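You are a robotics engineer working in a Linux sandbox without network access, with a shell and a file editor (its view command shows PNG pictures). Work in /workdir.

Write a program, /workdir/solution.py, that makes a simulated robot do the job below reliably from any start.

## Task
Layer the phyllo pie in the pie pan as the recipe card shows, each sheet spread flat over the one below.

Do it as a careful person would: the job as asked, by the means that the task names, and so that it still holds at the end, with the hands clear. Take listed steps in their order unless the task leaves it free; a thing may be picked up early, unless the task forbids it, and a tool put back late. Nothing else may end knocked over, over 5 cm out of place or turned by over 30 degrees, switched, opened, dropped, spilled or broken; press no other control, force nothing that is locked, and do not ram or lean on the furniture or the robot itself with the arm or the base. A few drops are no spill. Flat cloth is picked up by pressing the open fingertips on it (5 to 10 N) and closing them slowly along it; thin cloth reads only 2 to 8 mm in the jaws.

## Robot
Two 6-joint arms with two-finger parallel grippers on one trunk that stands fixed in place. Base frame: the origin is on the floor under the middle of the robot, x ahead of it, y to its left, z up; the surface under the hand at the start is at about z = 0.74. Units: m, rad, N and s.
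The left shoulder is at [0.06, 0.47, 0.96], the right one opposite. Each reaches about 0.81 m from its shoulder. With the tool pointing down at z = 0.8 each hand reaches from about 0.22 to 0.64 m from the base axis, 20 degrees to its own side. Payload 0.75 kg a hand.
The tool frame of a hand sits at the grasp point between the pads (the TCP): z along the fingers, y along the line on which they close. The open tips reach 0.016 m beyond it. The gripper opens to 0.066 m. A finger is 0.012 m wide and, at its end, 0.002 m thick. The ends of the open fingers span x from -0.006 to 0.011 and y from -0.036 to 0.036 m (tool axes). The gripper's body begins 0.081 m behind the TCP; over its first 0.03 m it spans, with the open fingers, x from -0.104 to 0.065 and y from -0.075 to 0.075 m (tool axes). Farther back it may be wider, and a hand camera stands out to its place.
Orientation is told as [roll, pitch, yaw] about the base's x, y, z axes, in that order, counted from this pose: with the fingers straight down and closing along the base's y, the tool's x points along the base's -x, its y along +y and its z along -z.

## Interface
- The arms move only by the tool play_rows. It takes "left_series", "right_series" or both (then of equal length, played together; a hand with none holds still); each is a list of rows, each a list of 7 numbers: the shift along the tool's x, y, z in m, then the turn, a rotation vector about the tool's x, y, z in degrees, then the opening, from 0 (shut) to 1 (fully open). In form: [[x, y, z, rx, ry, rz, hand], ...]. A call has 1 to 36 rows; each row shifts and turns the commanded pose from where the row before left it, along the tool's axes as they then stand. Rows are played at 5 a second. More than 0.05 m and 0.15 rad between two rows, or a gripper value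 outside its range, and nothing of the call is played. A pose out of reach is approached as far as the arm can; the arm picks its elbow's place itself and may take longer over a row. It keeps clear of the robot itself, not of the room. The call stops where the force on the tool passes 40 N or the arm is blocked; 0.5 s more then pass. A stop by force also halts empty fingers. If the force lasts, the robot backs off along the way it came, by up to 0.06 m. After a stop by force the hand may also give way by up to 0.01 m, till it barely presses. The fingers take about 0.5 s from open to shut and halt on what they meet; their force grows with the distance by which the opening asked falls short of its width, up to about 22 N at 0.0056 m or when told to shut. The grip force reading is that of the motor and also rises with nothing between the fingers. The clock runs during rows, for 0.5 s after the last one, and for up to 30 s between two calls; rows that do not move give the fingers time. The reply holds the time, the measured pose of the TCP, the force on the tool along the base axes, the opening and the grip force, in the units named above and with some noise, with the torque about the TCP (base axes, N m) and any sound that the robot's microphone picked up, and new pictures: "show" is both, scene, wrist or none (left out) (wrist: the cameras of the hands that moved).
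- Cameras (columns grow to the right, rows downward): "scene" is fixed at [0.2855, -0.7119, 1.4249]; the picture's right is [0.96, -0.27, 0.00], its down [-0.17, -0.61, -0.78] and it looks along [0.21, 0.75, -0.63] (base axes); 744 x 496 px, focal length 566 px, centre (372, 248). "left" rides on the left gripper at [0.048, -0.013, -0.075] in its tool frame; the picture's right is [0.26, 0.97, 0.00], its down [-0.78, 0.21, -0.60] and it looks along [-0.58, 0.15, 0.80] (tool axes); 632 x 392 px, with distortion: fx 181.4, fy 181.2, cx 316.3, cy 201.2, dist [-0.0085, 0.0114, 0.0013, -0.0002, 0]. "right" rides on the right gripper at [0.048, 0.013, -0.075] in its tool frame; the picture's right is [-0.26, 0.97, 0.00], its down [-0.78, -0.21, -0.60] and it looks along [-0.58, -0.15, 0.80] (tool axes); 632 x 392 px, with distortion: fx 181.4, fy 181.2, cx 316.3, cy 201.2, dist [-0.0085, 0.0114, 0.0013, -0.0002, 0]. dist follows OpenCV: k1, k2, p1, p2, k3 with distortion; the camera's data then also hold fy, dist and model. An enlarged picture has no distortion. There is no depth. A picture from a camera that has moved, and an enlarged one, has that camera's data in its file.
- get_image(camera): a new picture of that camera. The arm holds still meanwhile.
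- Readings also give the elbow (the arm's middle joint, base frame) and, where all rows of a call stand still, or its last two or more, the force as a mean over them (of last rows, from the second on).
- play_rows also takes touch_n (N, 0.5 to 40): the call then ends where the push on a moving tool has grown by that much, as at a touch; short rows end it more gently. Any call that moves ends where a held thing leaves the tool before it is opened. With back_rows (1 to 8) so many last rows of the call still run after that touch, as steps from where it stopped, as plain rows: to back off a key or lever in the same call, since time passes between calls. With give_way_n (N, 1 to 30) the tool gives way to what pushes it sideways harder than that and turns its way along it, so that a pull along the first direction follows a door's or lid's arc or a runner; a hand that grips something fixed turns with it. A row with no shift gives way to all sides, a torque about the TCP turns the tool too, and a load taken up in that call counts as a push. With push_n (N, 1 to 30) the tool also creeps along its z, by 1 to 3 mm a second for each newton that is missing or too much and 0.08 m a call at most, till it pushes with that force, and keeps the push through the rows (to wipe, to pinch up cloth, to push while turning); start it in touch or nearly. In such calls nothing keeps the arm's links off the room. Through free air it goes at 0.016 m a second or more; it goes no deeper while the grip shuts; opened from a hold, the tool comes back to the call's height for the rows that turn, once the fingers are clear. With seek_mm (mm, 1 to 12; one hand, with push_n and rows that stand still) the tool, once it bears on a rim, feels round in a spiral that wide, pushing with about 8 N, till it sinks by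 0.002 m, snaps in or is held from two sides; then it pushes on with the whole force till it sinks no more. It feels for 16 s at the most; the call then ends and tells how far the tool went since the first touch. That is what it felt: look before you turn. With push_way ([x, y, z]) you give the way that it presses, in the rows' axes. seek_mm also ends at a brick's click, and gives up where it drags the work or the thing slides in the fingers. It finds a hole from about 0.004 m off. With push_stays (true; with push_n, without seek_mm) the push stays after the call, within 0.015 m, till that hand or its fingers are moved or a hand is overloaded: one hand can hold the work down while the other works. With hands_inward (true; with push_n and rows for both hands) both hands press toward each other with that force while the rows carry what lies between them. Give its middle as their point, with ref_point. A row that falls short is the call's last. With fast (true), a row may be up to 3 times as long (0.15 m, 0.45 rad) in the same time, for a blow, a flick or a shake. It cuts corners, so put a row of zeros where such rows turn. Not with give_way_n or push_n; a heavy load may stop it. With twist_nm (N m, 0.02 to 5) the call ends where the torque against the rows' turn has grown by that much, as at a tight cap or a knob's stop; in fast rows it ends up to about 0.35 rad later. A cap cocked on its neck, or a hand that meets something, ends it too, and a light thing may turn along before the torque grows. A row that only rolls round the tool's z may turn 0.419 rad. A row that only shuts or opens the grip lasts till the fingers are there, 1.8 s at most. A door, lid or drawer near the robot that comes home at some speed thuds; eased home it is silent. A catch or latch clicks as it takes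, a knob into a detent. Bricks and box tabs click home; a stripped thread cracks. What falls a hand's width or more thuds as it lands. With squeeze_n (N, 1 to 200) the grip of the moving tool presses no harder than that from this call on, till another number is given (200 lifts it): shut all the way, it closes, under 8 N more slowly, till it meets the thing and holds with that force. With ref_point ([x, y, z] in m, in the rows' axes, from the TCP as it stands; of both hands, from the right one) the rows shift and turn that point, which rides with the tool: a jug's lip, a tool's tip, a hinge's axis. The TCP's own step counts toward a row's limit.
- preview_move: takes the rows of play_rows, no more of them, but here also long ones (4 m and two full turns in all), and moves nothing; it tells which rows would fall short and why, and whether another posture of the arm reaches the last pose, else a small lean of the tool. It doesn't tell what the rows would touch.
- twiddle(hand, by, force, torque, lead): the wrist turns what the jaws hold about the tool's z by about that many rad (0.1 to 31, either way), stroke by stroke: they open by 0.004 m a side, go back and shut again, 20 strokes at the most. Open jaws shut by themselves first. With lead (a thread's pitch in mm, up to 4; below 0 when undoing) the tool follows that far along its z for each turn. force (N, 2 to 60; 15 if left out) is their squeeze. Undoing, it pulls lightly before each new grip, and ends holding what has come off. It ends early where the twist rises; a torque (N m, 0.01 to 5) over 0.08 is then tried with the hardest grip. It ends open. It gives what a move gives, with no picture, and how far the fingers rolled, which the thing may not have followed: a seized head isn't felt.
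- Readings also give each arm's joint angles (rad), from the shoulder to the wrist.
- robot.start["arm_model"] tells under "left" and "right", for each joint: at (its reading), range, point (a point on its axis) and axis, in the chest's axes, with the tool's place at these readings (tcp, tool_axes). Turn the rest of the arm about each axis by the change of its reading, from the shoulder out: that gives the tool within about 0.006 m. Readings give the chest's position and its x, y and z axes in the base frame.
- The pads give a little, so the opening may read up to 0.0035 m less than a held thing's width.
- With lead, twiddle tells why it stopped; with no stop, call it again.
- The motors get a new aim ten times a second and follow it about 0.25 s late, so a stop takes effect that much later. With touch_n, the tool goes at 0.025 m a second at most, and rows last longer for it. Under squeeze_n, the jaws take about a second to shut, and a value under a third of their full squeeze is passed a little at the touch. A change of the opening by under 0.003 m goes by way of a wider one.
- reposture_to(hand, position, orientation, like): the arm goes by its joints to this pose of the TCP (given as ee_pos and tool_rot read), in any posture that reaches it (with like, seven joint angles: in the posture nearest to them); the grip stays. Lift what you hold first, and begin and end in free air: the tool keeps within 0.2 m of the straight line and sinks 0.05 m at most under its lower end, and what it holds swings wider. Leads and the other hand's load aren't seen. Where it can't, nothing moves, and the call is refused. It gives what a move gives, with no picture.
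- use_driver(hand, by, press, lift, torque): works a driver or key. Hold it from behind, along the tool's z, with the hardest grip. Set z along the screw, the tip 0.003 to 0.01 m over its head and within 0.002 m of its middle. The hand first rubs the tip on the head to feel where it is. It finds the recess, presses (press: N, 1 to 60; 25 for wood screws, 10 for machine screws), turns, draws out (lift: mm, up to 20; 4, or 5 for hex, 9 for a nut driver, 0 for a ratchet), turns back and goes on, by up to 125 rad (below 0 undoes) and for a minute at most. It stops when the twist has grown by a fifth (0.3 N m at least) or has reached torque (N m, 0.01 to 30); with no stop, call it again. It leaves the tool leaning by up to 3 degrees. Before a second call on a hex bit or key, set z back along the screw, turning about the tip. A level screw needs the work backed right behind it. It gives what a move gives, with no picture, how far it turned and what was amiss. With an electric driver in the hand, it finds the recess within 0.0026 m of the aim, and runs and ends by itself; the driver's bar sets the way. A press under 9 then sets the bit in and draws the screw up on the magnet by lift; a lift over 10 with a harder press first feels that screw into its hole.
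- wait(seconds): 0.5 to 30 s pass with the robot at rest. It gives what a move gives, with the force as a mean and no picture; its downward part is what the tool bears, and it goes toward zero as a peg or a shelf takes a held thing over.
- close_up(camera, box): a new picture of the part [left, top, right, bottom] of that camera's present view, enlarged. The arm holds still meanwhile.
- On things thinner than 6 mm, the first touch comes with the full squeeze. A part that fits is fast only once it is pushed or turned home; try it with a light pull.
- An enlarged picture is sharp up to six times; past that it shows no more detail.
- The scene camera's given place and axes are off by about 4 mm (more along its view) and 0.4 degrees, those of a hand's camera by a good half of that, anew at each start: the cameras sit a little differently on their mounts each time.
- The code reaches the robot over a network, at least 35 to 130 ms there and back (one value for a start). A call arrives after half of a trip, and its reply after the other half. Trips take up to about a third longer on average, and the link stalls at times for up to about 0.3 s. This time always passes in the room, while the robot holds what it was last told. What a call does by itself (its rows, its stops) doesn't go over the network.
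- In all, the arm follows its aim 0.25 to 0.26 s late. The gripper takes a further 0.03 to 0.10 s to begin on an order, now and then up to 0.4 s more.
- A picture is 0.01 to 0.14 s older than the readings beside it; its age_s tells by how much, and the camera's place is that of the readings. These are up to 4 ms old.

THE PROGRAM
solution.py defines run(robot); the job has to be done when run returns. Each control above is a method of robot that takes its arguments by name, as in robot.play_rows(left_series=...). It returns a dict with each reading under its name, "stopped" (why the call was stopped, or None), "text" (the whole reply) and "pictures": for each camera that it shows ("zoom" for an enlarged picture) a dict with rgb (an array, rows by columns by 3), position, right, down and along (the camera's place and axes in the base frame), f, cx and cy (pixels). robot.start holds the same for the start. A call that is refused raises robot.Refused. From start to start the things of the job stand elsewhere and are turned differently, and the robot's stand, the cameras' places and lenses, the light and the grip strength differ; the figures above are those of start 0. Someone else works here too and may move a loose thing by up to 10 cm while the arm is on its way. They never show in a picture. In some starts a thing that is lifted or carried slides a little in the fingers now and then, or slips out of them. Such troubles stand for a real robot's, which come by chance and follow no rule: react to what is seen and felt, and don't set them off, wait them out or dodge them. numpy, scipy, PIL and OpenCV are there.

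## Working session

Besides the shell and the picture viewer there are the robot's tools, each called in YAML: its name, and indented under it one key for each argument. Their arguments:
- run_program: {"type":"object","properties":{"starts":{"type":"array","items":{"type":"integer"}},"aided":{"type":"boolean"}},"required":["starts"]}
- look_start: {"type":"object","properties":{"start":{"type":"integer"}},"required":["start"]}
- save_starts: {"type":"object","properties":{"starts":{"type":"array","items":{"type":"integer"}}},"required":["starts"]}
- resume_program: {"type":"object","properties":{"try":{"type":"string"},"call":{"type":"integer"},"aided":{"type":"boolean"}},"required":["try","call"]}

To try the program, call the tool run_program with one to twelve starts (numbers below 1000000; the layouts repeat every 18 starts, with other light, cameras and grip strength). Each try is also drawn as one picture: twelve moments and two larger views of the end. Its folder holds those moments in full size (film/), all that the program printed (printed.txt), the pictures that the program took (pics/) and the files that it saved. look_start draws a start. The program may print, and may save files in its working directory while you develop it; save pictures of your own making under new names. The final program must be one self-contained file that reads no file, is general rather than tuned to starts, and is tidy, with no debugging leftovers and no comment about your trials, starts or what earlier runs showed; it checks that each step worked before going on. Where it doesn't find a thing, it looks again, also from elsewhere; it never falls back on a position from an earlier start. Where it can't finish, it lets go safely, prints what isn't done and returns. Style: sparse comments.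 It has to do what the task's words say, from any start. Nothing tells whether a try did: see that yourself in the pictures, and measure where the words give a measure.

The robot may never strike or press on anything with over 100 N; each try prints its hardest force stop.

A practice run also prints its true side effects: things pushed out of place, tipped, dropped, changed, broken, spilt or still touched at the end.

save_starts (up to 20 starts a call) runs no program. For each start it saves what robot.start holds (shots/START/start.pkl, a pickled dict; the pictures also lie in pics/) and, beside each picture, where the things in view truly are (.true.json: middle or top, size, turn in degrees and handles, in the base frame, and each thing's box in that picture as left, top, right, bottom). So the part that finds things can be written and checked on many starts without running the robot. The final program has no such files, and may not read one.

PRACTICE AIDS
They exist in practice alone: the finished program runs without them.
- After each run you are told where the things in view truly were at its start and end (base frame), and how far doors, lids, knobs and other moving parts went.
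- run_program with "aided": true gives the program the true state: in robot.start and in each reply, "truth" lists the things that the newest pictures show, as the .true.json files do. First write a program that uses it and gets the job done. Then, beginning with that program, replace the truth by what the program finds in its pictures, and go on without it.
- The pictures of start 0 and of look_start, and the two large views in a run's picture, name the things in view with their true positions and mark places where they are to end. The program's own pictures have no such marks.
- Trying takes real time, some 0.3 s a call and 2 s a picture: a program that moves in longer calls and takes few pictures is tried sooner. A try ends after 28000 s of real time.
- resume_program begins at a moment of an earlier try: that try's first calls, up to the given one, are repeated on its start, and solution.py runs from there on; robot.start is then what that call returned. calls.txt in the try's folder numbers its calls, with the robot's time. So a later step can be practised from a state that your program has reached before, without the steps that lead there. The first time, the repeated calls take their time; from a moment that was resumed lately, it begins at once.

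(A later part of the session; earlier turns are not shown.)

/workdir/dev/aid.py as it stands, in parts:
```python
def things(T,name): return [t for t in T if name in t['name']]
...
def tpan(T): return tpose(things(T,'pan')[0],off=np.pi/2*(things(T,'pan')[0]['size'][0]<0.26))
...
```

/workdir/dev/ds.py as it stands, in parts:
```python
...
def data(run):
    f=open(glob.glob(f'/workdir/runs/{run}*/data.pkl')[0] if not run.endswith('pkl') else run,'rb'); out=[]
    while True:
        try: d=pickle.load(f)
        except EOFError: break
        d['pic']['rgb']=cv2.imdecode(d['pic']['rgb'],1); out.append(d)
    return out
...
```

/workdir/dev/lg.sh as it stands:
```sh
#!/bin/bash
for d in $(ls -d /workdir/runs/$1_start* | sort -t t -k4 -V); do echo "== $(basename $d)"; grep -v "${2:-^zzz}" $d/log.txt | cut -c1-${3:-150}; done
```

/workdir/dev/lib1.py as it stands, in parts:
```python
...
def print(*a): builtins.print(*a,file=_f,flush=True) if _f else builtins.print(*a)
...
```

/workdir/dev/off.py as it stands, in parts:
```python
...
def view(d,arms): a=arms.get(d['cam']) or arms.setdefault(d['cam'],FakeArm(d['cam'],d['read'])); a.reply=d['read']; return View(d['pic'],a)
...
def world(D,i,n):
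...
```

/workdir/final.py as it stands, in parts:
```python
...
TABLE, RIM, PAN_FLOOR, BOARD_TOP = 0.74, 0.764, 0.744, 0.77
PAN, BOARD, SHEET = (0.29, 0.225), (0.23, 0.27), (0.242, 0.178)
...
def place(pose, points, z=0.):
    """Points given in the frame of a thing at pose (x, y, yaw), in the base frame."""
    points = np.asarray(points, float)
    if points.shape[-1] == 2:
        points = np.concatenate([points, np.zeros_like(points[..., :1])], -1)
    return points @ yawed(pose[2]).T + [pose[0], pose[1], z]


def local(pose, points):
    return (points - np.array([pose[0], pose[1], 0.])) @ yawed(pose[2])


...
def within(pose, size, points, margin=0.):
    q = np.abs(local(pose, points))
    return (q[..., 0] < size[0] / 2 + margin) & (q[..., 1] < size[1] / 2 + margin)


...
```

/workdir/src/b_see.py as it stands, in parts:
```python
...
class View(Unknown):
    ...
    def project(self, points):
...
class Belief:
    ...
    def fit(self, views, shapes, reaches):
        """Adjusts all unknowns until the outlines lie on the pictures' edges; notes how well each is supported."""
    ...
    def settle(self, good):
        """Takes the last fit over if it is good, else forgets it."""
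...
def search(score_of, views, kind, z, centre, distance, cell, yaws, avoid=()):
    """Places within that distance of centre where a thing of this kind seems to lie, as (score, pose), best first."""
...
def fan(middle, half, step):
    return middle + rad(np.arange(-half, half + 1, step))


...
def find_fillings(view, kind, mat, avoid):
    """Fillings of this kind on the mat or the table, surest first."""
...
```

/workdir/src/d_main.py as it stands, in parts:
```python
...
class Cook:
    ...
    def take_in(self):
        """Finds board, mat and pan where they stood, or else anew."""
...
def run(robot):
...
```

run_program:
  starts: [39,41,42,43,44,46,47,48,49,50,51,52]
  aided: true

```text
start 39: the program ran to its end; ended at 257 s after 185 calls; force stops 0; side effects: none; picture: runs/037_start39/film.png
truly, at the start (base frame, m): half phyllo sheet middle [0.517, -0.382, 0.77], its own corners [[0.376, -0.333, 0.763], [0.429, -0.503, 0.763], [0.66, -0.431, 0.77], [0.607, -0.261, 0.77]], 100% lying open; half phyllo sheet middle [0.507, -0.349, 0.77], its own corners [[0.366, -0.299, 0.762], [0.418, -0.469, 0.763], [0.649, -0.398, 0.771], [0.597, -0.228, 0.77]], 100% lying open; half phyllo sheet middle [0.497, -0.315, 0.77], its own corners [[0.356, -0.266, 0.762], [0.408, -0.436, 0.764], [0.639, -0.364, 0.771], [0.586, -0.194, 0.77]], 100% lying open; butter pat middle [0.624, 0.325, 0.753], turned 116.0 degrees; butter pat middle [0.519, 0.259, 0.753], turned 132.0 degrees; feta slice middle [0.625, 0.245, 0.753], turned 126.0 degrees; feta slice middle [0.362, 0.304, 0.745], turned -155.0 degrees; pie pan middle [0.516, -0.031, 0.752], turned -88.0 degrees; dough board middle [0.526, -0.343, 0.755], turned -73.0 degrees; filling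 board middle [0.553, 0.24, 0.744], turned -85.0 degrees
truly, at the end (base frame, m): half phyllo sheet middle [0.515, -0.031, 0.758], its own corners [[0.388, 0.043, 0.774], [0.403, -0.13, 0.749], [0.642, -0.109, 0.745], [0.629, 0.065, 0.769]], 100% lying open; half phyllo sheet middle [0.517, -0.032, 0.749], its own corners [[0.391, 0.045, 0.755], [0.408, -0.13, 0.745], [0.642, -0.11, 0.745], [0.627, 0.066, 0.759]], 99% lying open; half phyllo sheet middle [0.526, -0.038, 0.744], its own corners [[0.402, 0.046, 0.75], [0.408, -0.131, 0.744], [0.65, -0.122, 0.744], [0.644, 0.056, 0.744]], 100% lying open; pie pan middle [0.516, -0.031, 0.752], turned -88.0 degrees
The pie is layered.

start 41: the program ran to its end; ended at 231 s after 157 calls; force stops 0; side effects: none; picture: runs/037_start41/film.png
truly, at the start (base frame, m): half phyllo sheet middle [0.387, -0.363, 0.77], its own corners [[0.263, -0.279, 0.763], [0.27, -0.457, 0.763], [0.512, -0.447, 0.77], [0.504, -0.269, 0.77]], 100% lying open; half phyllo sheet middle [0.385, -0.328, 0.77], its own corners [[0.262, -0.244, 0.762], [0.269, -0.422, 0.763], [0.51, -0.412, 0.771], [0.503, -0.234, 0.77]], 100% lying open; half phyllo sheet middle [0.384, -0.293, 0.77], its own corners [[0.26, -0.209, 0.762], [0.267, -0.387, 0.764], [0.509, -0.377, 0.771], [0.501, -0.199, 0.77]], 100% lying open; butter pat middle [0.285, 0.137, 0.745], turned -105.0 degrees; butter pat middle [0.582, 0.34, 0.753], turned -33.0 degrees; feta slice middle [0.321, 0.291, 0.745], turned -64.0 degrees; feta slice middle [0.578, 0.145, 0.753], turned -166.0 degrees; pie pan middle [0.472, -0.051, 0.752], turned -90.0 degrees; dough board middle [0.405, -0.327, 0.755], turned -88.0 degrees; filling board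 middle [0.511, 0.243, 0.744], turned -91.0 degrees
truly, at the end (base frame, m): half phyllo sheet middle [0.387, -0.363, 0.77], its own corners [[0.263, -0.278, 0.763], [0.27, -0.456, 0.764], [0.512, -0.447, 0.77], [0.505, -0.269, 0.77]], 100% lying open; half phyllo sheet middle [0.479, -0.039, 0.748], its own corners [[0.355, 0.046, 0.752], [0.362, -0.131, 0.745], [0.602, -0.124, 0.745], [0.596, 0.054, 0.746]], 100% lying open; half phyllo sheet middle [0.481, -0.063, 0.745], its own corners [[0.367, 0.033, 0.746], [0.354, -0.143, 0.744], [0.596, -0.159, 0.75], [0.608, 0.018, 0.744]], 100% lying open; butter pat middle [0.463, -0.081, 0.749], turned -60.0 degrees; feta slice middle [0.409, -0.048, 0.755], turned -105.0 degrees; feta slice middle [0.562, 0.08, 0.762], turned -165.0 degrees; pie pan middle [0.472, -0.051, 0.752], turned -90.0 degrees
Stopped: cannot see all the feta. Not done: feta, sheet.

start 42: the program ran to its end; ended at 207 s after 155 calls; force stops 0; side effects: none; picture: runs/037_start42/film.png
truly, at the start (base frame, m): half phyllo sheet middle [0.429, -0.298, 0.77], its own corners [[0.354, -0.169, 0.763], [0.284, -0.333, 0.763], [0.506, -0.428, 0.77], [0.576, -0.264, 0.77]], 100% lying open; half phyllo sheet middle [0.443, -0.266, 0.77], its own corners [[0.368, -0.137, 0.762], [0.297, -0.301, 0.763], [0.52, -0.396, 0.771], [0.59, -0.232, 0.77]], 100% lying open; half phyllo sheet middle [0.457, -0.234, 0.77], its own corners [[0.381, -0.105, 0.762], [0.311, -0.268, 0.764], [0.533, -0.364, 0.771], [0.603, -0.2, 0.77]], 100% lying open; butter pat middle [0.442, 0.459, 0.745], turned -168.0 degrees; butter pat middle [0.336, 0.234, 0.745], turned -144.0 degrees; feta slice middle [0.513, 0.338, 0.753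], turned 178.0 degrees; feta slice middle [0.306, 0.332, 0.745], turned -75.0 degrees; pie pan middle [0.418, 0.052, 0.752], turned -89.0 degrees; filling board middle [0.511, 0.304, 0.744], turned -94.0 degrees; dough board middle [0.461, -0.274, 0.755], turned -113.0 degrees
truly, at the end (base frame, m): half phyllo sheet middle [0.428, -0.293, 0.769], its own corners [[0.356, -0.165, 0.756], [0.285, -0.328, 0.754], [0.504, -0.423, 0.77], [0.575, -0.26, 0.77]], 100% lying open; half phyllo sheet middle [0.417, 0.066, 0.75], its own corners [[0.293, 0.141, 0.765], [0.306, -0.033, 0.75], [0.545, -0.011, 0.745], [0.527, 0.163, 0.76]], 100% lying open; half phyllo sheet middle [0.418, 0.044, 0.744], its own corners [[0.29, 0.12, 0.746], [0.306, -0.056, 0.744], [0.548, -0.033, 0.744], [0.531, 0.144, 0.744]], 100% lying open; butter pat middle [0.421, -0.002, 0.749], turned -102.0 degrees; feta slice middle [0.513, 0.338, 0.753], turned 178.0 degrees; feta slice middle [0.361, 0.051, 0.751], turned -89.0 degrees; pie pan middle [0.418, 0.052, 0.752], turned -89.0 degrees
Stopped: cannot see all the feta. Not done: feta, sheet.

start 43: the program ran to its end; ended at 233 s after 158 calls; force stops 0; side effects: none; picture: runs/037_start43/film.png
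truly, at the start (base frame, m): half phyllo sheet middle [0.467, -0.316, 0.77], its own corners [[0.326, -0.266, 0.763], [0.378, -0.436, 0.763], [0.609, -0.366, 0.77], [0.558, -0.196, 0.77]], 100% lying open; half phyllo sheet middle [0.457, -0.283, 0.77], its own corners [[0.317, -0.232, 0.762], [0.367, -0.403, 0.763], [0.599, -0.333, 0.771], [0.548, -0.163, 0.77]], 100% lying open; half phyllo sheet middle [0.447, -0.249, 0.77], its own corners [[0.306, -0.199, 0.762], [0.357, -0.369, 0.764], [0.589, -0.299, 0.771], [0.538, -0.129, 0.77]], 100% lying open; butter pat middle [0.365, 0.248, 0.745], turned 52.0 degrees; butter pat middle [0.49, 0.256, 0.753], turned -131.0 degrees; feta slice middle [0.443, 0.485, 0.745], turned 97.0 degrees; feta slice middle [0.648, 0.344, 0.75], turned -1.0 degrees; pie pan middle [0.434, 0.039, 0.752], turned -84.0 degrees; filling board middle [0.524, 0.347, 0.744], turned -82.0 degrees; dough board middle [0.476, -0.277, 0.755], turned -73.0 degrees
truly, at the end (base frame, m): half phyllo sheet middle [0.467, -0.315, 0.77], its own corners [[0.327, -0.264, 0.763], [0.377, -0.435, 0.763], [0.609, -0.367, 0.77], [0.559, -0.196, 0.77]], 100% lying open; half phyllo sheet middle [0.422, 0.051, 0.747], its own corners [[0.294, 0.12, 0.758], [0.319, -0.054, 0.745], [0.548, -0.022, 0.744], [0.525, 0.154, 0.749]], 100% lying open; half phyllo sheet middle [0.435, 0.053, 0.744], its own corners [[0.301, 0.121, 0.745], [0.328, -0.054, 0.744], [0.569, -0.016, 0.744], [0.541, 0.158, 0.752]], 100% lying open; feta slice middle [0.382, 0.035, 0.75], turned 6.0 degrees; feta slice middle [0.489, 0.041, 0.75], turned 6.0 degrees; pie pan middle [0.434, 0.039, 0.752], turned -84.0 degrees
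Stopped: cannot see all the feta. Not done: feta, sheet.

start 44: the program ran to its end; ended at 194 s after 139 calls; force stops 0; side effects: none; picture: runs/037_start44/film.png
truly, at the start (base frame, m): half phyllo sheet middle [0.523, -0.358, 0.77], its own corners [[0.407, -0.262, 0.763], [0.397, -0.44, 0.763], [0.639, -0.454, 0.77], [0.649, -0.276, 0.77]], 100% lying open; half phyllo sheet middle [0.525, -0.323, 0.77], its own corners [[0.41, -0.227, 0.762], [0.399, -0.405, 0.763], [0.641, -0.419, 0.771], [0.651, -0.241, 0.77]], 100% lying open; half phyllo sheet middle [0.526, -0.288, 0.77], its own corners [[0.412, -0.192, 0.762], [0.401, -0.37, 0.764], [0.643, -0.384, 0.771], [0.653, -0.206, 0.77]], 100% lying open; butter pat middle [0.358, 0.191, 0.75], turned -44.0 degrees; butter pat middle [0.405, 0.131, 0.753], turned -3.0 degrees; feta slice middle [0.404, 0.354, 0.75], turned 81.0 degrees; feta slice middle [0.526, 0.308, 0.753], turned -128.0 degrees; pie pan middle [0.506, -0.039, 0.752], turned -92.0 degrees; dough board middle [0.545, -0.324, 0.755], turned -93.0 degrees; filling board middle [0.469, 0.235, 0.744], turned -81.0 degrees
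truly, at the end (base frame, m): half phyllo sheet middle [0.523, -0.356, 0.77], its own corners [[0.408, -0.259, 0.763], [0.397, -0.437, 0.762], [0.638, -0.453, 0.77], [0.65, -0.275, 0.77]], 100% lying open; half phyllo sheet middle [0.502, -0.039, 0.748], its own corners [[0.384, 0.052, 0.746], [0.381, -0.125, 0.747], [0.621, -0.13, 0.745], [0.623, 0.049, 0.744]], 100% lying open; half phyllo sheet middle [0.5, -0.046, 0.744], its own corners [[0.381, 0.044, 0.745], [0.377, -0.133, 0.744], [0.62, -0.138, 0.744], [0.624, 0.04, 0.744]], 100% lying open; feta slice middle [0.402, 0.351, 0.75], turned 77.0 degrees; feta slice middle [0.566, -0.044, 0.75], turned -152.0 degrees; pie pan middle [0.506, -0.039, 0.752], turned -92.0 degrees
Stopped: cannot see all the feta. Not done: feta, sheet.

start 46: the program ran to its end; ended at 203 s after 141 calls; force stops 0; side effects: none; picture: runs/037_start46/film.png
truly, at the start (base frame, m): half phyllo sheet middle [0.473, -0.261, 0.77], its own corners [[0.387, -0.138, 0.763], [0.33, -0.307, 0.763], [0.559, -0.385, 0.77], [0.616, -0.217, 0.77]], 100% lying open; half phyllo sheet middle [0.484, -0.228, 0.77], its own corners [[0.399, -0.105, 0.762], [0.341, -0.274, 0.763], [0.57, -0.352, 0.771], [0.628, -0.183, 0.77]], 100% lying open; half phyllo sheet middle [0.495, -0.195, 0.77], its own corners [[0.41, -0.072, 0.762], [0.352, -0.24, 0.764], [0.581, -0.319, 0.771], [0.639, -0.15, 0.77]], 100% lying open; butter pat middle [0.449, 0.283, 0.753], turned -161.0 degrees; butter pat middle [0.602, 0.287, 0.745], turned -123.0 degrees; feta slice middle [0.56, 0.393, 0.751], turned 132.0 degrees; feta slice middle [0.371, 0.487, 0.75], turned -51.0 degrees; pie pan middle [0.533, 0.085, 0.752], turned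 -97.0 degrees; filling board middle [0.441, 0.361, 0.744], turned -90.0 degrees; dough board middle [0.503, -0.235, 0.755], turned -109.0 degrees
truly, at the end (base frame, m): half phyllo sheet middle [0.473, -0.261, 0.77], its own corners [[0.388, -0.137, 0.763], [0.33, -0.306, 0.763], [0.559, -0.384, 0.77], [0.617, -0.216, 0.77]], 100% lying open; half phyllo sheet middle [0.518, 0.083, 0.748], its own corners [[0.416, 0.191, 0.747], [0.385, 0.016, 0.748], [0.621, -0.024, 0.744], [0.65, 0.151, 0.745]], 100% lying open; half phyllo sheet middle [0.53, 0.08, 0.744], its own corners [[0.411, 0.172, 0.744], [0.407, -0.006, 0.744], [0.65, -0.012, 0.744], [0.654, 0.166, 0.744]], 100% lying open; feta slice middle [0.56, 0.4, 0.751], turned 124.0 degrees; feta slice middle [0.473, 0.097, 0.751], turned -96.0 degrees; pie pan middle [0.533, 0.085, 0.752], turned -97.0 degrees
Stopped: cannot see all the feta. Not done: feta, sheet.

start 47: the program ran to its end; ended at 192 s after 141 calls; force stops 0; side effects: none; picture: runs/037_start47/film.png
truly, at the start (base frame, m): half phyllo sheet middle [0.527, -0.33, 0.77], its own corners [[0.388, -0.275, 0.763], [0.433, -0.447, 0.763], [0.667, -0.385, 0.77], [0.622, -0.213, 0.77]], 100% lying open; half phyllo sheet middle [0.518, -0.297, 0.77], its own corners [[0.379, -0.241, 0.762], [0.424, -0.413, 0.763], [0.658, -0.352, 0.771], [0.613, -0.179, 0.77]], 100% lying open; half phyllo sheet middle [0.509, -0.263, 0.77], its own corners [[0.37, -0.207, 0.762], [0.415, -0.379, 0.764], [0.649, -0.318, 0.771], [0.604, -0.146, 0.77]], 100% lying open; butter pat middle [0.554, 0.422, 0.745], turned 11.0 degrees; butter pat middle [0.571, 0.327, 0.753], turned 43.0 degrees; feta slice middle [0.344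, 0.305, 0.745], turned -21.0 degrees; feta slice middle [0.44, 0.23, 0.753], turned 20.0 degrees; pie pan middle [0.472, 0.032, 0.752], turned -88.0 degrees; filling board middle [0.5, 0.27, 0.744], turned -90.0 degrees; dough board middle [0.538, -0.291, 0.755], turned -75.0 degrees
truly, at the end (base frame, m): half phyllo sheet middle [0.527, -0.33, 0.77], its own corners [[0.388, -0.274, 0.763], [0.433, -0.446, 0.763], [0.667, -0.386, 0.77], [0.622, -0.213, 0.77]], 100% lying open; half phyllo sheet middle [0.484, 0.045, 0.75], its own corners [[0.35, 0.103, 0.758], [0.389, -0.068, 0.745], [0.616, -0.015, 0.762], [0.58, 0.154, 0.767]], 100% lying open; half phyllo sheet middle [0.491, 0.032, 0.745], its own corners [[0.363, 0.108, 0.751], [0.379, -0.068, 0.744], [0.616, -0.044, 0.76], [0.604, 0.132, 0.744]], 100% lying open; feta slice middle [0.412, 0.032, 0.751], turned -1.0 degrees; feta slice middle [0.439, 0.228, 0.753], turned 19.0 degrees; pie pan middle [0.472, 0.033, 0.752], turned -88.0 degrees
Stopped: cannot see all the feta. Not done: feta, sheet.

start 48: the program ran to its end; ended at 232 s after 157 calls; force stops 0; side effects: none; picture: runs/037_start48/film.png
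truly, at the start (base frame, m): half phyllo sheet middle [0.41, -0.205, 0.77], its own corners [[0.315, -0.09, 0.763], [0.271, -0.262, 0.763], [0.505, -0.321, 0.77], [0.549, -0.149, 0.77]], 100% lying open; half phyllo sheet middle [0.418, -0.171, 0.77], its own corners [[0.324, -0.056, 0.762], [0.28, -0.228, 0.763], [0.514, -0.287, 0.771], [0.558, -0.115, 0.77]], 100% lying open; half phyllo sheet middle [0.427, -0.137, 0.77], its own corners [[0.332, -0.022, 0.762], [0.288, -0.194, 0.764], [0.523, -0.254, 0.771], [0.566, -0.081, 0.77]], 100% lying open; butter pat middle [0.361, 0.54, 0.753], turned -16.0 degrees; butter pat middle [0.265, 0.289, 0.745], turned -98.0 degrees; feta slice middle [0.438, 0.557, 0.753], turned 153.0 degrees; feta slice middle [0.423, 0.345, 0.751], turned -144.0 degrees; pie pan middle [0.4, 0.123, 0.752], turned 90.0 degrees; dough board middle [0.438, -0.176, 0.755], turned -104.0 degrees; filling board middle [0.398, 0.458, 0.744], turned -76.0 degrees; recipe card middle [0.726, 0.161, 0.873], turned -84.0 degrees
truly, at the end (base frame, m): half phyllo sheet middle [0.409, -0.203, 0.77], its own corners [[0.316, -0.087, 0.762], [0.271, -0.259, 0.761], [0.504, -0.32, 0.77], [0.549, -0.148, 0.77]], 100% lying open; half phyllo sheet middle [0.398, 0.125, 0.748], its own corners [[0.285, 0.207, 0.77], [0.282, 0.036, 0.745], [0.514, 0.035, 0.744], [0.518, 0.213, 0.745]], 100% lying open; half phyllo sheet middle [0.395, 0.129, 0.745], its own corners [[0.271, 0.201, 0.767], [0.284, 0.028, 0.745], [0.526, 0.054, 0.744], [0.506, 0.23, 0.75]], 100% lying open; feta slice middle [0.438, 0.553, 0.753], turned 151.0 degrees; feta slice middle [0.346, 0.123, 0.75], turned 180.0 degrees; pie pan middle [0.4, 0.123, 0.752], turned 90.0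 degrees
Stopped: cannot see all the feta. Not done: feta, sheet.

start 49: the program ran to its end; ended at 226 s after 156 calls; force stops 0; side effects: none; picture: runs/037_start49/film.png
truly, at the start (base frame, m): half phyllo sheet middle [0.479, -0.186, 0.77], its own corners [[0.339, -0.133, 0.763], [0.387, -0.304, 0.763], [0.62, -0.239, 0.77], [0.572, -0.067, 0.77]], 100% lying open; half phyllo sheet middle [0.47, -0.152, 0.77], its own corners [[0.33, -0.099, 0.762], [0.378, -0.27, 0.763], [0.611, -0.205, 0.771], [0.562, -0.033, 0.77]], 100% lying open; half phyllo sheet middle [0.46, -0.118, 0.77], its own corners [[0.32, -0.065, 0.762], [0.368, -0.237, 0.764], [0.601, -0.171, 0.771], [0.553, 0.0, 0.77]], 100% lying open; butter pat middle [0.391, 0.333, 0.753], turned -59.0 degrees; butter pat middle [0.378, 0.539, 0.749], turned 2.0 degrees; feta slice middle [0.311, 0.43, 0.753], turned 143.0 degrees; feta slice middle [0.435, 0.435, 0.753], turned -124.0 degrees; pie pan middle [0.45, 0.163, 0.752], turned -94.0 degrees; dough board middle [0.489, -0.147, 0.755], turned -74.0 degrees; filling board middle [0.372, 0.422, 0.744], turned -91.0 degrees
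truly, at the end (base frame, m): half phyllo sheet middle [0.479, -0.185, 0.77], its own corners [[0.34, -0.131, 0.764], [0.386, -0.303, 0.763], [0.62, -0.239, 0.77], [0.573, -0.067, 0.77]], 100% lying open; half phyllo sheet middle [0.46, 0.172, 0.75], its own corners [[0.334, 0.25, 0.756], [0.348, 0.075, 0.746], [0.586, 0.093, 0.755], [0.572, 0.263, 0.761]], 100% lying open; half phyllo sheet middle [0.446, 0.145, 0.746], its own corners [[0.352, 0.26, 0.753], [0.306, 0.09, 0.747], [0.54, 0.035, 0.771], [0.586, 0.2, 0.744]], 100% lying open; feta slice middle [0.392, 0.169, 0.751], turned 86.0 degrees; feta slice middle [0.502, 0.157, 0.752], turned 175.0 degrees; pie pan middle [0.45, 0.163, 0.752], turned -94.0 degrees
Stopped: cannot see all the feta. Not done: feta, sheet.

start 50: the program ran to its end; ended at 213 s after 156 calls; force stops 0; side effects: none; picture: runs/037_start50/film.png
truly, at the start (base frame, m): half phyllo sheet middle [0.446, -0.266, 0.77], its own corners [[0.336, -0.164, 0.763], [0.317, -0.341, 0.763], [0.557, -0.368, 0.77], [0.577, -0.191, 0.77]], 100% lying open; half phyllo sheet middle [0.45, -0.231, 0.77], its own corners [[0.34, -0.13, 0.762], [0.321, -0.306, 0.763], [0.561, -0.333, 0.771], [0.58, -0.156, 0.77]], 100% lying open; half phyllo sheet middle [0.454, -0.196, 0.77], its own corners [[0.344, -0.095, 0.762], [0.324, -0.272, 0.764], [0.565, -0.298, 0.771], [0.584, -0.121, 0.77]], 100% lying open; butter pat middle [0.394, 0.444, 0.745], turned 80.0 degrees; butter pat middle [0.581, 0.396, 0.753], turned 77.0 degrees; feta slice middle [0.667, 0.373, 0.752], turned 24.0 degrees; feta slice middle [0.436, 0.303, 0.75], turned -120.0 degrees; pie pan middle [0.509, 0.073, 0.752], turned -98.0 degrees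; dough board middle [0.47, -0.233, 0.755], turned -96.0 degrees; filling board middle [0.56, 0.367, 0.744], turned -81.0 degrees
truly, at the end (base frame, m): half phyllo sheet middle [0.446, -0.265, 0.77], its own corners [[0.337, -0.162, 0.764], [0.316, -0.339, 0.762], [0.556, -0.368, 0.77], [0.578, -0.191, 0.77]], 100% lying open; half phyllo sheet middle [0.51, 0.082, 0.747], its own corners [[0.405, 0.186, 0.744], [0.38, 0.011, 0.746], [0.614, -0.023, 0.744], [0.64, 0.153, 0.744]], 100% lying open; half phyllo sheet middle [0.5, 0.078, 0.744], its own corners [[0.389, 0.18, 0.745], [0.369, 0.004, 0.744], [0.61, -0.024, 0.744], [0.631, 0.153, 0.744]], 100% lying open; butter pat middle [0.501, 0.027, 0.749], turned 82.0 degrees; feta slice middle [0.565, 0.064, 0.75], turned -7.0 degrees; feta slice middle [0.456, 0.084, 0.752], turned -98.0 degrees; pie pan middle [0.509, 0.073, 0.752], turned -98.0 degrees
Stopped: cannot see all the feta. Not done: feta, sheet.

start 51: the program ran to its end; ended at 192 s after 139 calls; force stops 0; side effects: none; picture: runs/037_start51/film.png
truly, at the start (base frame, m): half phyllo sheet middle [0.429, -0.299, 0.77], its own corners [[0.291, -0.24, 0.763], [0.333, -0.413, 0.763], [0.568, -0.357, 0.77], [0.526, -0.184, 0.77]], 100% lying open; half phyllo sheet middle [0.421, -0.265, 0.77], its own corners [[0.284, -0.206, 0.762], [0.324, -0.379, 0.763], [0.56, -0.323, 0.771], [0.518, -0.15, 0.77]], 100% lying open; half phyllo sheet middle [0.413, -0.231, 0.77], its own corners [[0.275, -0.172, 0.762], [0.316, -0.345, 0.764], [0.552, -0.289, 0.771], [0.51, -0.116, 0.77]], 100% lying open; butter pat middle [0.603, 0.35, 0.751], turned 75.0 degrees; butter pat middle [0.307, 0.343, 0.745], turned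 -123.0 degrees; feta slice middle [0.409, 0.363, 0.753], turned 157.0 degrees; feta slice middle [0.528, 0.264, 0.753], turned 94.0 degrees; pie pan middle [0.444, 0.071, 0.752], turned -94.0 degrees; dough board middle [0.44, -0.26, 0.755], turned -77.0 degrees; filling board middle [0.489, 0.357, 0.744], turned -115.0 degrees
truly, at the end (base frame, m): half phyllo sheet middle [0.429, -0.298, 0.77], its own corners [[0.292, -0.238, 0.763], [0.331, -0.412, 0.763], [0.567, -0.357, 0.77], [0.527, -0.184, 0.77]], 100% lying open; half phyllo sheet middle [0.456, 0.088, 0.751], its own corners [[0.345, 0.181, 0.761], [0.331, 0.007, 0.766], [0.571, -0.008, 0.746], [0.58, 0.169, 0.751]], 100% lying open; half phyllo sheet middle [0.454, 0.081, 0.745], its own corners [[0.339, 0.17, 0.762], [0.329, -0.003, 0.744], [0.572, -0.012, 0.744], [0.579, 0.166, 0.744]], 100% lying open; butter pat middle [0.433, 0.02, 0.749], turned -5.0 degrees; butter pat middle [0.446, 0.125, 0.749], turned -95.0 degrees; feta slice middle [0.409, 0.365, 0.753], turned 158.0 degrees; feta slice middle [0.498, 0.068, 0.751], turned 85.0 degrees; pie pan middle [0.444, 0.071, 0.752], turned -94.0 degrees
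Stopped: cannot see all the feta. Not done: feta, sheet.

start 52: the program ran to its end; ended at 205 s after 143 calls; force stops 0; side effects: none; picture: runs/037_start52/film.png
truly, at the start (base frame, m): half phyllo sheet middle [0.414, -0.272, 0.77], its own corners [[0.293, -0.184, 0.763], [0.294, -0.362, 0.763], [0.536, -0.361, 0.77], [0.535, -0.183, 0.77]], 100% lying open; half phyllo sheet middle [0.414, -0.237, 0.77], its own corners [[0.294, -0.149, 0.762], [0.294, -0.327, 0.763], [0.536, -0.326, 0.771], [0.535, -0.148, 0.77]], 100% lying open; half phyllo sheet middle [0.414, -0.202, 0.77], its own corners [[0.293, -0.114, 0.762], [0.294, -0.292, 0.764], [0.536, -0.291, 0.771], [0.535, -0.113, 0.77]], 100% lying open; butter pat middle [0.307, 0.503, 0.745], turned -55.0 degrees; butter pat middle [0.599, 0.248, 0.745], turned 128.0 degrees; feta slice middle [0.449, 0.488, 0.751], turned -121.0 degrees; feta slice middle [0.312, 0.26, 0.75], turned -107.0 degrees; pie pan middle [0.483, 0.081, 0.752], turned -88.0 degrees; dough board middle [0.434, -0.237, 0.755], turned -90.0 degrees; filling board middle [0.45, 0.37, 0.744], turned -90.0 degrees; recipe card middle [0.745, 0.09, 0.873], turned -90.0 degrees
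truly, at the end (base frame, m): half phyllo sheet middle [0.415, -0.271, 0.77], its own corners [[0.295, -0.18, 0.765], [0.293, -0.358, 0.762], [0.535, -0.362, 0.77], [0.537, -0.184, 0.77]], 100% lying open; half phyllo sheet middle [0.488, 0.096, 0.75], its own corners [[0.367, 0.17, 0.775], [0.376, -0.001, 0.746], [0.613, 0.014, 0.744], [0.603, 0.19, 0.744]], 100% lying open; half phyllo sheet middle [0.47, 0.099, 0.746], its own corners [[0.352, 0.184, 0.753], [0.351, 0.009, 0.749], [0.593, 0.013, 0.744], [0.589, 0.191, 0.747]], 100% lying open; feta slice middle [0.422, 0.083, 0.75], turned -177.0 degrees; feta slice middle [0.312, 0.262, 0.745], turned -107.0 degrees; pie pan middle [0.483, 0.081, 0.752], turned -88.0 degrees
Stopped: cannot see all the feta. Not done: feta, sheet.
```

```bash
cd /workdir; dev/lg.sh 037 '^room\|^The pie' 140
```

```text
== 037_start39
sheet r+1 c  7 s-18,40 g-10,40 e-26,40 sw0 w1.7-1.7 => open 1.00 short 0 mid 9,-7 yaw 1 z [7 0 0 0] f1.00
butter t0 c-2 pitch 70 w 33.2 => PUT [-7 52  5] t0 y0
butter t0 c0 pitch 40 w 32.1 => PUT [-10 -47   5] t0 y15
sheet r+1 c  7 s-18,40 g-10,40 e-26,35 sw1 w1.6-1.6 => open 1.00 short -1 mid 3,-2 yaw 1 z [11  0  1  4] f1.00
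feta t0 c-2 pitch 70 w 41.4 => PUT [-65   1   6] t0 y-86
   look f OK sup 0.43 err 18,10,0 pan -1,1,0 rest [-0.1 -0.1 -0.2] [ 2  0 -1]
  OUTLOOK 3
feta t0 c0 pitch 45 w 40.8 => PUT [40  5  7] t2 y-30
sheet r+1 c  7 s-18,40 g-10,40 e-26,30 sw0 w1.4-1.4 => open 1.00 short -2 mid -1,-2 yaw 3 z [30  5  1 25] f1.00
end t 257 1.00 10,-7 0 | 0.99 1,-1 3 | 1.00 -1,-2 3
== 037_start41
sheet l+1 c 55 s-90,30 g-82,35 e-82,40 sw-1 w1.4-1.4 => open 1.00 short -3 mid 8,-6 yaw -4 z [22  0  0  0] f1.00
butter t0 c16 pitch 70 w 33.2 => PUT [-1 45  5] t0 y3
butter t0 c0 pitch 52 w 33.0 => PUT [ -4 -38   5] t0 y25
sheet r+1 c 58 s-90,58 g30,73 e6,35 sw-4 w1.4-1.2 => open 1.00 short -1 mid 8,10 yaw 2 z [17  1  0  0] f1.00
feta t0 c-2 pitch 70 w 40.7 => PUT [-63   3  11] t7 y-15
   MSG 131 29close stopped in row 7 (left hand): the held thing left the tool; the commanded pose is now the measured one stopped in row 7 (
feta t0 c-0 pitch 52 w 40.3 => PUT [-63   3  11] t7 y-15
Stopped: cannot see all the feta. Not done: feta, sheet.
end t 230 1.00 9,-12 -4 | 1.00 7,12 2 | 1.00 -84,-312 2
== 037_start42
sheet r+1 c 26 s14,35 g46,25 e78,35 sw0 w1.4-1.3 => open 1.00 short 0 mid 1,-8 yaw 5 z [10  0  0  0] f1.00
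butter t0 c-3 pitch 90 w 32.8 => PUT [-1 51  5] t0 y-90
   look b BAD sup 0.00 err 67,7,2 pan -1,1,1 rest [0.2 0.1 0.2] [-1  0  0]
butter t0 MISSED w 65.7
  OUTLOOK 1
  OUTLOOK 1
butter t0 c-2 pitch 80 w 33.0 => PUT [ -1 -50   5] t0 y-14
sheet l+1 c 10 s-34,51 g-66,45 e-42,45 sw0 w1.4-1.4 => open 1.00 short -3 mid 0,13 yaw 4 z [10  1  0 14] f1.00
  OUTLOOK 3
feta t0 c-3 pitch 90 w 39.8 => PUT [-57   0   7] t1 y0
Stopped: cannot see all the feta. Not done: feta, sheet.
end t 207 1.00 1,-8 5 | 1.00 0,13 4 | 1.00 6,-346 -24
== 037_start43
sheet r+1 c 26 s-58,51 g-10,40 e-10,65 sw0 w1.5-1.3 => open 1.00 short -1 mid 2,13 yaw 3 z [0 0 0 8] f1.00
butter t0 c-3 pitch 90 w 32.8 => PUT [-1 48  5] t0 y-90
butter t0 c-3 pitch 80 w 33.0 => PUT [  1 -50   5] t0 y-90
sheet r+1 c 28 s-58,45 g-10,40 e-10,65 sw0 w1.6-1.5 => open 1.00 short -3 mid -8,13 yaw 3 z [10  0  1  7] f1.00
feta t0 c-3 pitch 90 w 41.0 => PUT [-52   1   6] t0 y-90
  OUTLOOK 3
feta t9 c16 pitch 59 w 41.3 => PUT [55 -4  6] t0 y-90
Stopped: cannot see all the feta. Not done: feta, sheet.
end t 233 1.00 2,13 3 | 1.00 -11,12 2 | 1.00 -3,-356 10
== 037_start44
sheet r+1 c  5 s-10,40 g-2,40 e-2,40 sw0 w1.3-1.3 => open 1.00 short 0 mid -5,-6 yaw 1 z [0 0 0 0] f1.00
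butter t12 c-2 pitch 69 w 33.4 => PUT [-4 54  5] t0 y75
butter t0 c1 pitch 45 w 32.6 => PUT [  2 -45   5] t0 y-60
sheet r+1 c  4 s-10,40 g-10,40 e-10,35 sw0 w1.3-1.3 => open 1.00 short -1 mid -4,-1 yaw 1 z [0 1 1 0] f1.00
  OUTLOOK 3
feta t0 c2 pitch 45 w 41.0 => PUT [60 -3  6] t1 y-60
Stopped: cannot see all the feta. Not done: feta, sheet.
end t 194 1.00 -5,-8 1 | 1.00 -4,0 1 | 1.00 28,-316 -2
== 037_start46
sheet l-1 c  6 s-10,40 g6,30 e22,40 sw-2 w1.2-1.0 => open 1.00 short 0 mid -2,2 yaw 5 z [0 0 0 0] f1.00
butter t0 c-3 pitch 90 w 32.3 => PUT [ 5 51  5] t0 y-90
butter t0 c-2 pitch 70 w 32.3 => PUT [  0 -50   5] t0 y-89
sheet l-1 c  8 s-10,35 g-2,30 e6,35 sw2 w1.1-1.3 => open 1.00 short -1 mid -15,-4 yaw -2 z [3 3 0 1] f1.00
  OUTLOOK 3
feta t7 c-3 pitch 85 w 41.9 => PUT [-61   5   7] t1 y1
Stopped: cannot see all the feta. Not done: feta, sheet.
end t 203 1.00 -2,-5 6 | 1.00 -15,-3 -3 | 1.00 -17,-350 -12
== 037_start47
sheet r+1 c  9 s-2,40 g6,30 e-2,40 sw-1 w1.5-1.5 => open 1.00 short -1 mid 8,-1 yaw 2 z [13  0  0  0] f1.00
butter t0 c-3 pitch 90 w 32.2 => PUT [ 0 51  5] t0 y-89
butter t0 c-2 pitch 70 w 32.1 => PUT [ -5 -46   5] t0 y-90
sheet r+1 c 15 s-2,35 g6,35 e-2,51 sw3 w1.1-1.1 => open 1.00 short -9 mid 12,11 yaw 11 z [14  1 23 23] f1.00
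  OUTLOOK 3
feta t0 c-3 pitch 90 w 40.1 => PUT [-60   1   7] t1 y87
Stopped: cannot see all the feta. Not done: feta, sheet.
end t 192 1.00 18,-2 4 | 1.00 12,10 11 | 1.00 43,-364 12
== 037_start48
sheet l-1 c 30 s6,51 g-34,51 e-18,73 sw0 w1.3-1.3 => open 1.00 short -4 mid -4,6 yaw 6 z [20  0  0  6] f1.00
butter t0 c-3 pitch 90 w 32.2 => PUT [-2 52  5] t0 y0
butter t0 c-3 pitch 90 w 32.9 => PUT [ -3 -51   5] t0 y0
sheet l+1 c 11 s-66,58 g-74,45 e-58,35 sw0 w1.4-1.4 => open 1.00 short -6 mid 2,3 yaw 0 z [22  1  0  0] f1.00
   MSG 113 25close stopped in row 5 (left hand): the held thing left the tool; the commanded pose is now the measured one stopped in row 5 (
  OUTLOOK 1
feta t7 c-3 pitch 87 w 41.5 => PUT [ 25 225   8] t8 y-56
feta t8 c-3 pitch 87 w 39.6 => PUT [-54   0   6] t0 y-90
Stopped: cannot see all the feta. Not done: feta, sheet.
end t 231 1.00 -3,5 7 | 1.00 0,0 1 | 1.00 10,-326 -15
== 037_start49
sheet l+1 c 19 s-66,51 g-58,58 e-66,51 sw-10 w1.8-1.0 => open 1.00 short -6 mid -3,-17 yaw -10 z [11  2 27  0] f1.00
butter t0 c-3 pitch 90 w 32.9 => PUT [ 1 50  5] t0 y-1
butter t15 c-3 pitch 82 w 33.9 => PUT [ -2 -52   5] t0 y0
sheet l-1 c 14 s-18,45 g-18,35 e-34,51 sw1 w1.4-1.6 => open 1.00 short -7 mid 10,8 yaw 8 z [ 9  2 11 17] f1.00
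feta t0 c-3 pitch 90 w 41.1 => PUT [-57   1   7] t1 y0
  OUTLOOK 3
feta t0 c-3 pitch 90 w 40.3 => PUT [52 -2  8] t4 y89
Stopped: cannot see all the feta. Not done: feta, sheet.
end t 226 1.00 -3,-17 -10 | 1.00 9,8 8 | 1.00 54,-345 19
== 037_start50
sheet l-1 c  7 s-2,45 g-10,40 e-10,40 sw0 w1.0-1.0 => open 1.00 short 0 mid -10,4 yaw 1 z [2 0 0 0] f1.00
butter t0 c-3 pitch 90 w 32.8 => PUT [-2 53  5] t0 y0
butter t0 c-2 pitch 70 w 32.2 => PUT [ -2 -47   5] t0 y0
sheet l+1 c  8 s-74,40 g-74,40 e-74,35 sw-2 w1.5-1.2 => open 1.00 short -2 mid 0,9 yaw -1 z [6 1 0 0] f1.00
feta t6 c-3 pitch 88 w 40.9 => PUT [-54   4   8] t3 y0
  OUTLOOK 3
feta t12 c-0 pitch 51 w 40.4 => PUT [57 -1  6] t0 y-89
Stopped: cannot see all the feta. Not done: feta, sheet.
end t 213 1.00 -10,4 2 | 1.00 0,9 0 | 1.00 -15,-343 1
== 037_start51
sheet l+1 c 44 s-90,51 g-90,40 e-98,40 sw-10 w1.3-1.3 => open 1.00 short -4 mid 10,11 yaw 2 z [20  0  0  0] f1.00
butter t19 c-3 pitch 87 w 32.4 => PUT [ -6 -52   5] t0 y89
butter t0 c-3 pitch 90 w 33.0 => PUT [-2 54  5] t0 y-1
sheet r+1 c 47 s-74,58 g62,65 e14,40 sw1 w1.4-1.2 => open 1.00 short -5 mid 11,17 yaw 1 z [18 15  1  7] f1.00
  OUTLOOK 3
feta t0 c-3 pitch 80 w 40.0 => PUT [54  1  7] t1 y-1
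Stopped: cannot see all the feta. Not done: feta, sheet.
end t 192 1.00 10,10 2 | 1.00 12,17 1 | 1.00 11,-369 17
== 037_start52
sheet l+1 c  9 s-82,40 g-82,35 e-82,40 sw0 w1.6-1.6 => open 1.00 short -10 mid -13,26 yaw 0 z [27  0  0 22] f1.00
butter t0 c-3 pitch 90 w 32.7 => PUT [ 0 49  5] t0 y1
butter t0 c-0 pitch 45 w 32.2 => PUT [ -1 -41   5] t0 y-1
sheet l+1 c  8 s-58,45 g-66,45 e-58,40 sw-4 w1.5-1.5 => open 1.00 short -2 mid 8,13 yaw 2 z [32  0  0  0] f1.00
  OUTLOOK 3
feta t8 c-3 pitch 85 w 40.5 => PUT [-61   4   6] t0 y-89
Stopped: cannot see all the feta. Not done: feta, sheet.
end t 205 1.00 -11,19 -1 | 1.00 7,12 2 | 1.00 -80,-349 -3
```

```bash
cd /workdir && export OMP_NUM_THREADS=1 OPENBLAS_NUM_THREADS=1; cat > dev/r2.py <<'E'
# replay of surveys: counts of fillings
exec(open('/workdir/dev/dr.py').read().split("if __name__")[0])
exec(open('/workdir/src/d_main.py').read())
import multiprocessing as mp
def one(run):
    D=data(run); n=int(run.split('start')[1]); c=Cook(types.SimpleNamespace(start=D[0]['read'])); i=0; out=[]
    while i<len(D):
        d=D[i]
        if 'survey' not in d['tag']: i+=1; continue
        T=world(D,i,n); c.views=[view(D[i],c.arms),view(D[i+1],c.arms)]; i+=2
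        if not c.take_in(): out.append(d['tag']+' NO ROOM'); continue
        pan=tpan(T); ns=len({x['tag'] for x in D[:i] if 'drag' in x['tag']})
        if ns!=2: continue
        lv=PAN_FLOOR+0.012
        f=search(partial(outline_score,on_dough=True),c.views,'feta',lv+0.01,c.pan.pose,0.14,0.002,fan(0,85,10))
        found=find_fillings(c.views[0],'feta',c.mat,[c.board,c.pan]); c.belief.fit(c.views[:1],found+[c.mat],(4,3)); s=[round(float(x.support),2) for x in found]; c.belief.settle(False)
        tr=[t for t in things(D[i-2]['truth'],'feta') if 'centre' in t]
        out.append('%s true in %d out %d pan %s loose %s'%(d['tag'][:2],sum(within(pan,PAN,np.array(t['centre'])) for t in tr),sum(~within(pan,PAN,np.array(t['centre'])) for t in tr),[(round(a,2),*(local(c.pan.pose,p)[:2]*1e3).round().astype(int).tolist()) for a,p in f[:3]],s))
    return run+'\n  '+'\n  '.join(out[1:])
if __name__=='__main__':
    runs=[r.split('/')[-1] for a in sys.argv[1:] for r in sorted(glob.glob('/workdir/runs/'+a+'*'))]
    with mp.Pool(2) as p: print(*p.map(one,runs,1),sep='\n')
E
python dev/r2.py 037_start43 037_start44 037_start46
```

```text
037_start43
  22 true in 0 out 2 pan [(0.36, -3, -139), (0.3, -100, -84), (0.3, 38, -128)] loose [0.87, 0.79]
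  26 true in 1 out 1 pan [(0.71, -55, -4), (0.48, -104, -54), (0.41, -106, 50)] loose [0.82]
  30 true in 2 out 0 pan [(0.71, -55, -4), (0.66, 51, -8), (0.49, -108, -51)] loose []
  30 true in 2 out 0 pan [(0.69, -55, -4), (0.64, 49, 0), (0.49, -110, -52)] loose []
  30 true in 2 out 0 pan [(0.62, -55, -2), (0.59, 49, -8), (0.49, -109, -54)] loose []
  30 true in 2 out 0 pan [(0.67, 53, -8), (0.63, -53, -2), (0.47, -106, -52)] loose []
037_start44
  22 true in 0 out 2 pan [(0.34, 83, -106), (0.34, 117, 65), (0.33, 29, -136)] loose [0.85, 0.81]
  26 true in 1 out 1 pan [(0.59, 56, -7), (0.46, 63, 68), (0.45, 87, -68)] loose [0.79]
  26 true in 1 out 1 pan [(0.57, 55, -5), (0.44, 87, -74), (0.43, 64, 69)] loose [0.83]
  26 true in 1 out 1 pan [(0.57, 56, -7), (0.5, 84, -96), (0.42, 75, -50)] loose [0.89]
  26 true in 1 out 1 pan [(0.61, 59, -8), (0.49, 96, -87), (0.42, 69, 71)] loose [0.83]
037_start46
  22 true in 0 out 2 pan [(0.42, 130, 48), (0.35, 95, 73), (0.34, -14, -139)] loose [0.89, 0.85]
  26 true in 1 out 1 pan [(0.66, -65, 5), (0.47, -105, 61), (0.42, -116, -58)] loose [0.89]
  26 true in 1 out 1 pan [(0.64, -65, 5), (0.49, -110, 58), (0.42, -113, -64)] loose [0.79]
  26 true in 1 out 1 pan [(0.55, -65, -1), (0.45, -111, 60), (0.44, -124, -53)] loose [0.86]
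  26 true in 1 out 1 pan [(0.59, -63, -1), (0.45, -96, 63), (0.42, -121, -56)] loose [0.83]
```

```bash
cd /workdir && cat > dev/v2.py <<'E'
exec(open('/workdir/dev/dr.py').read().split("if __name__")[0])
ims=[]
for a in sys.argv[1:]:
    run,tag=a.split('/'); D=data(run); n=int(run.split('start')[1]); P=[d for d in D if d['tag'].startswith(tag) and 'survey' in d['tag']][:2]
    for d in P:
        v=view(d,{}); pan=tpan(world(D,0,n)); c=v.project(place(pan,[(0,0)],RIM))[0].astype(int)
        im=np.pad(d['pic']['rgb'],((100,100),(100,100),(0,0)))[c[1]+100-60:c[1]+100+60,c[0]+100-55:c[0]+100+55]
        ims.append(lab(cv2.resize(im,None,fx=2,fy=2,interpolation=cv2.INTER_CUBIC),a[9:]))
mont(ims,min(6,len(ims)),220)
E
python dev/v2.py 037_start43/30 037_start44/26 037_start46/26 037_start47/26 037_start51/26 030_start43/30
```

```text
(no output)
```

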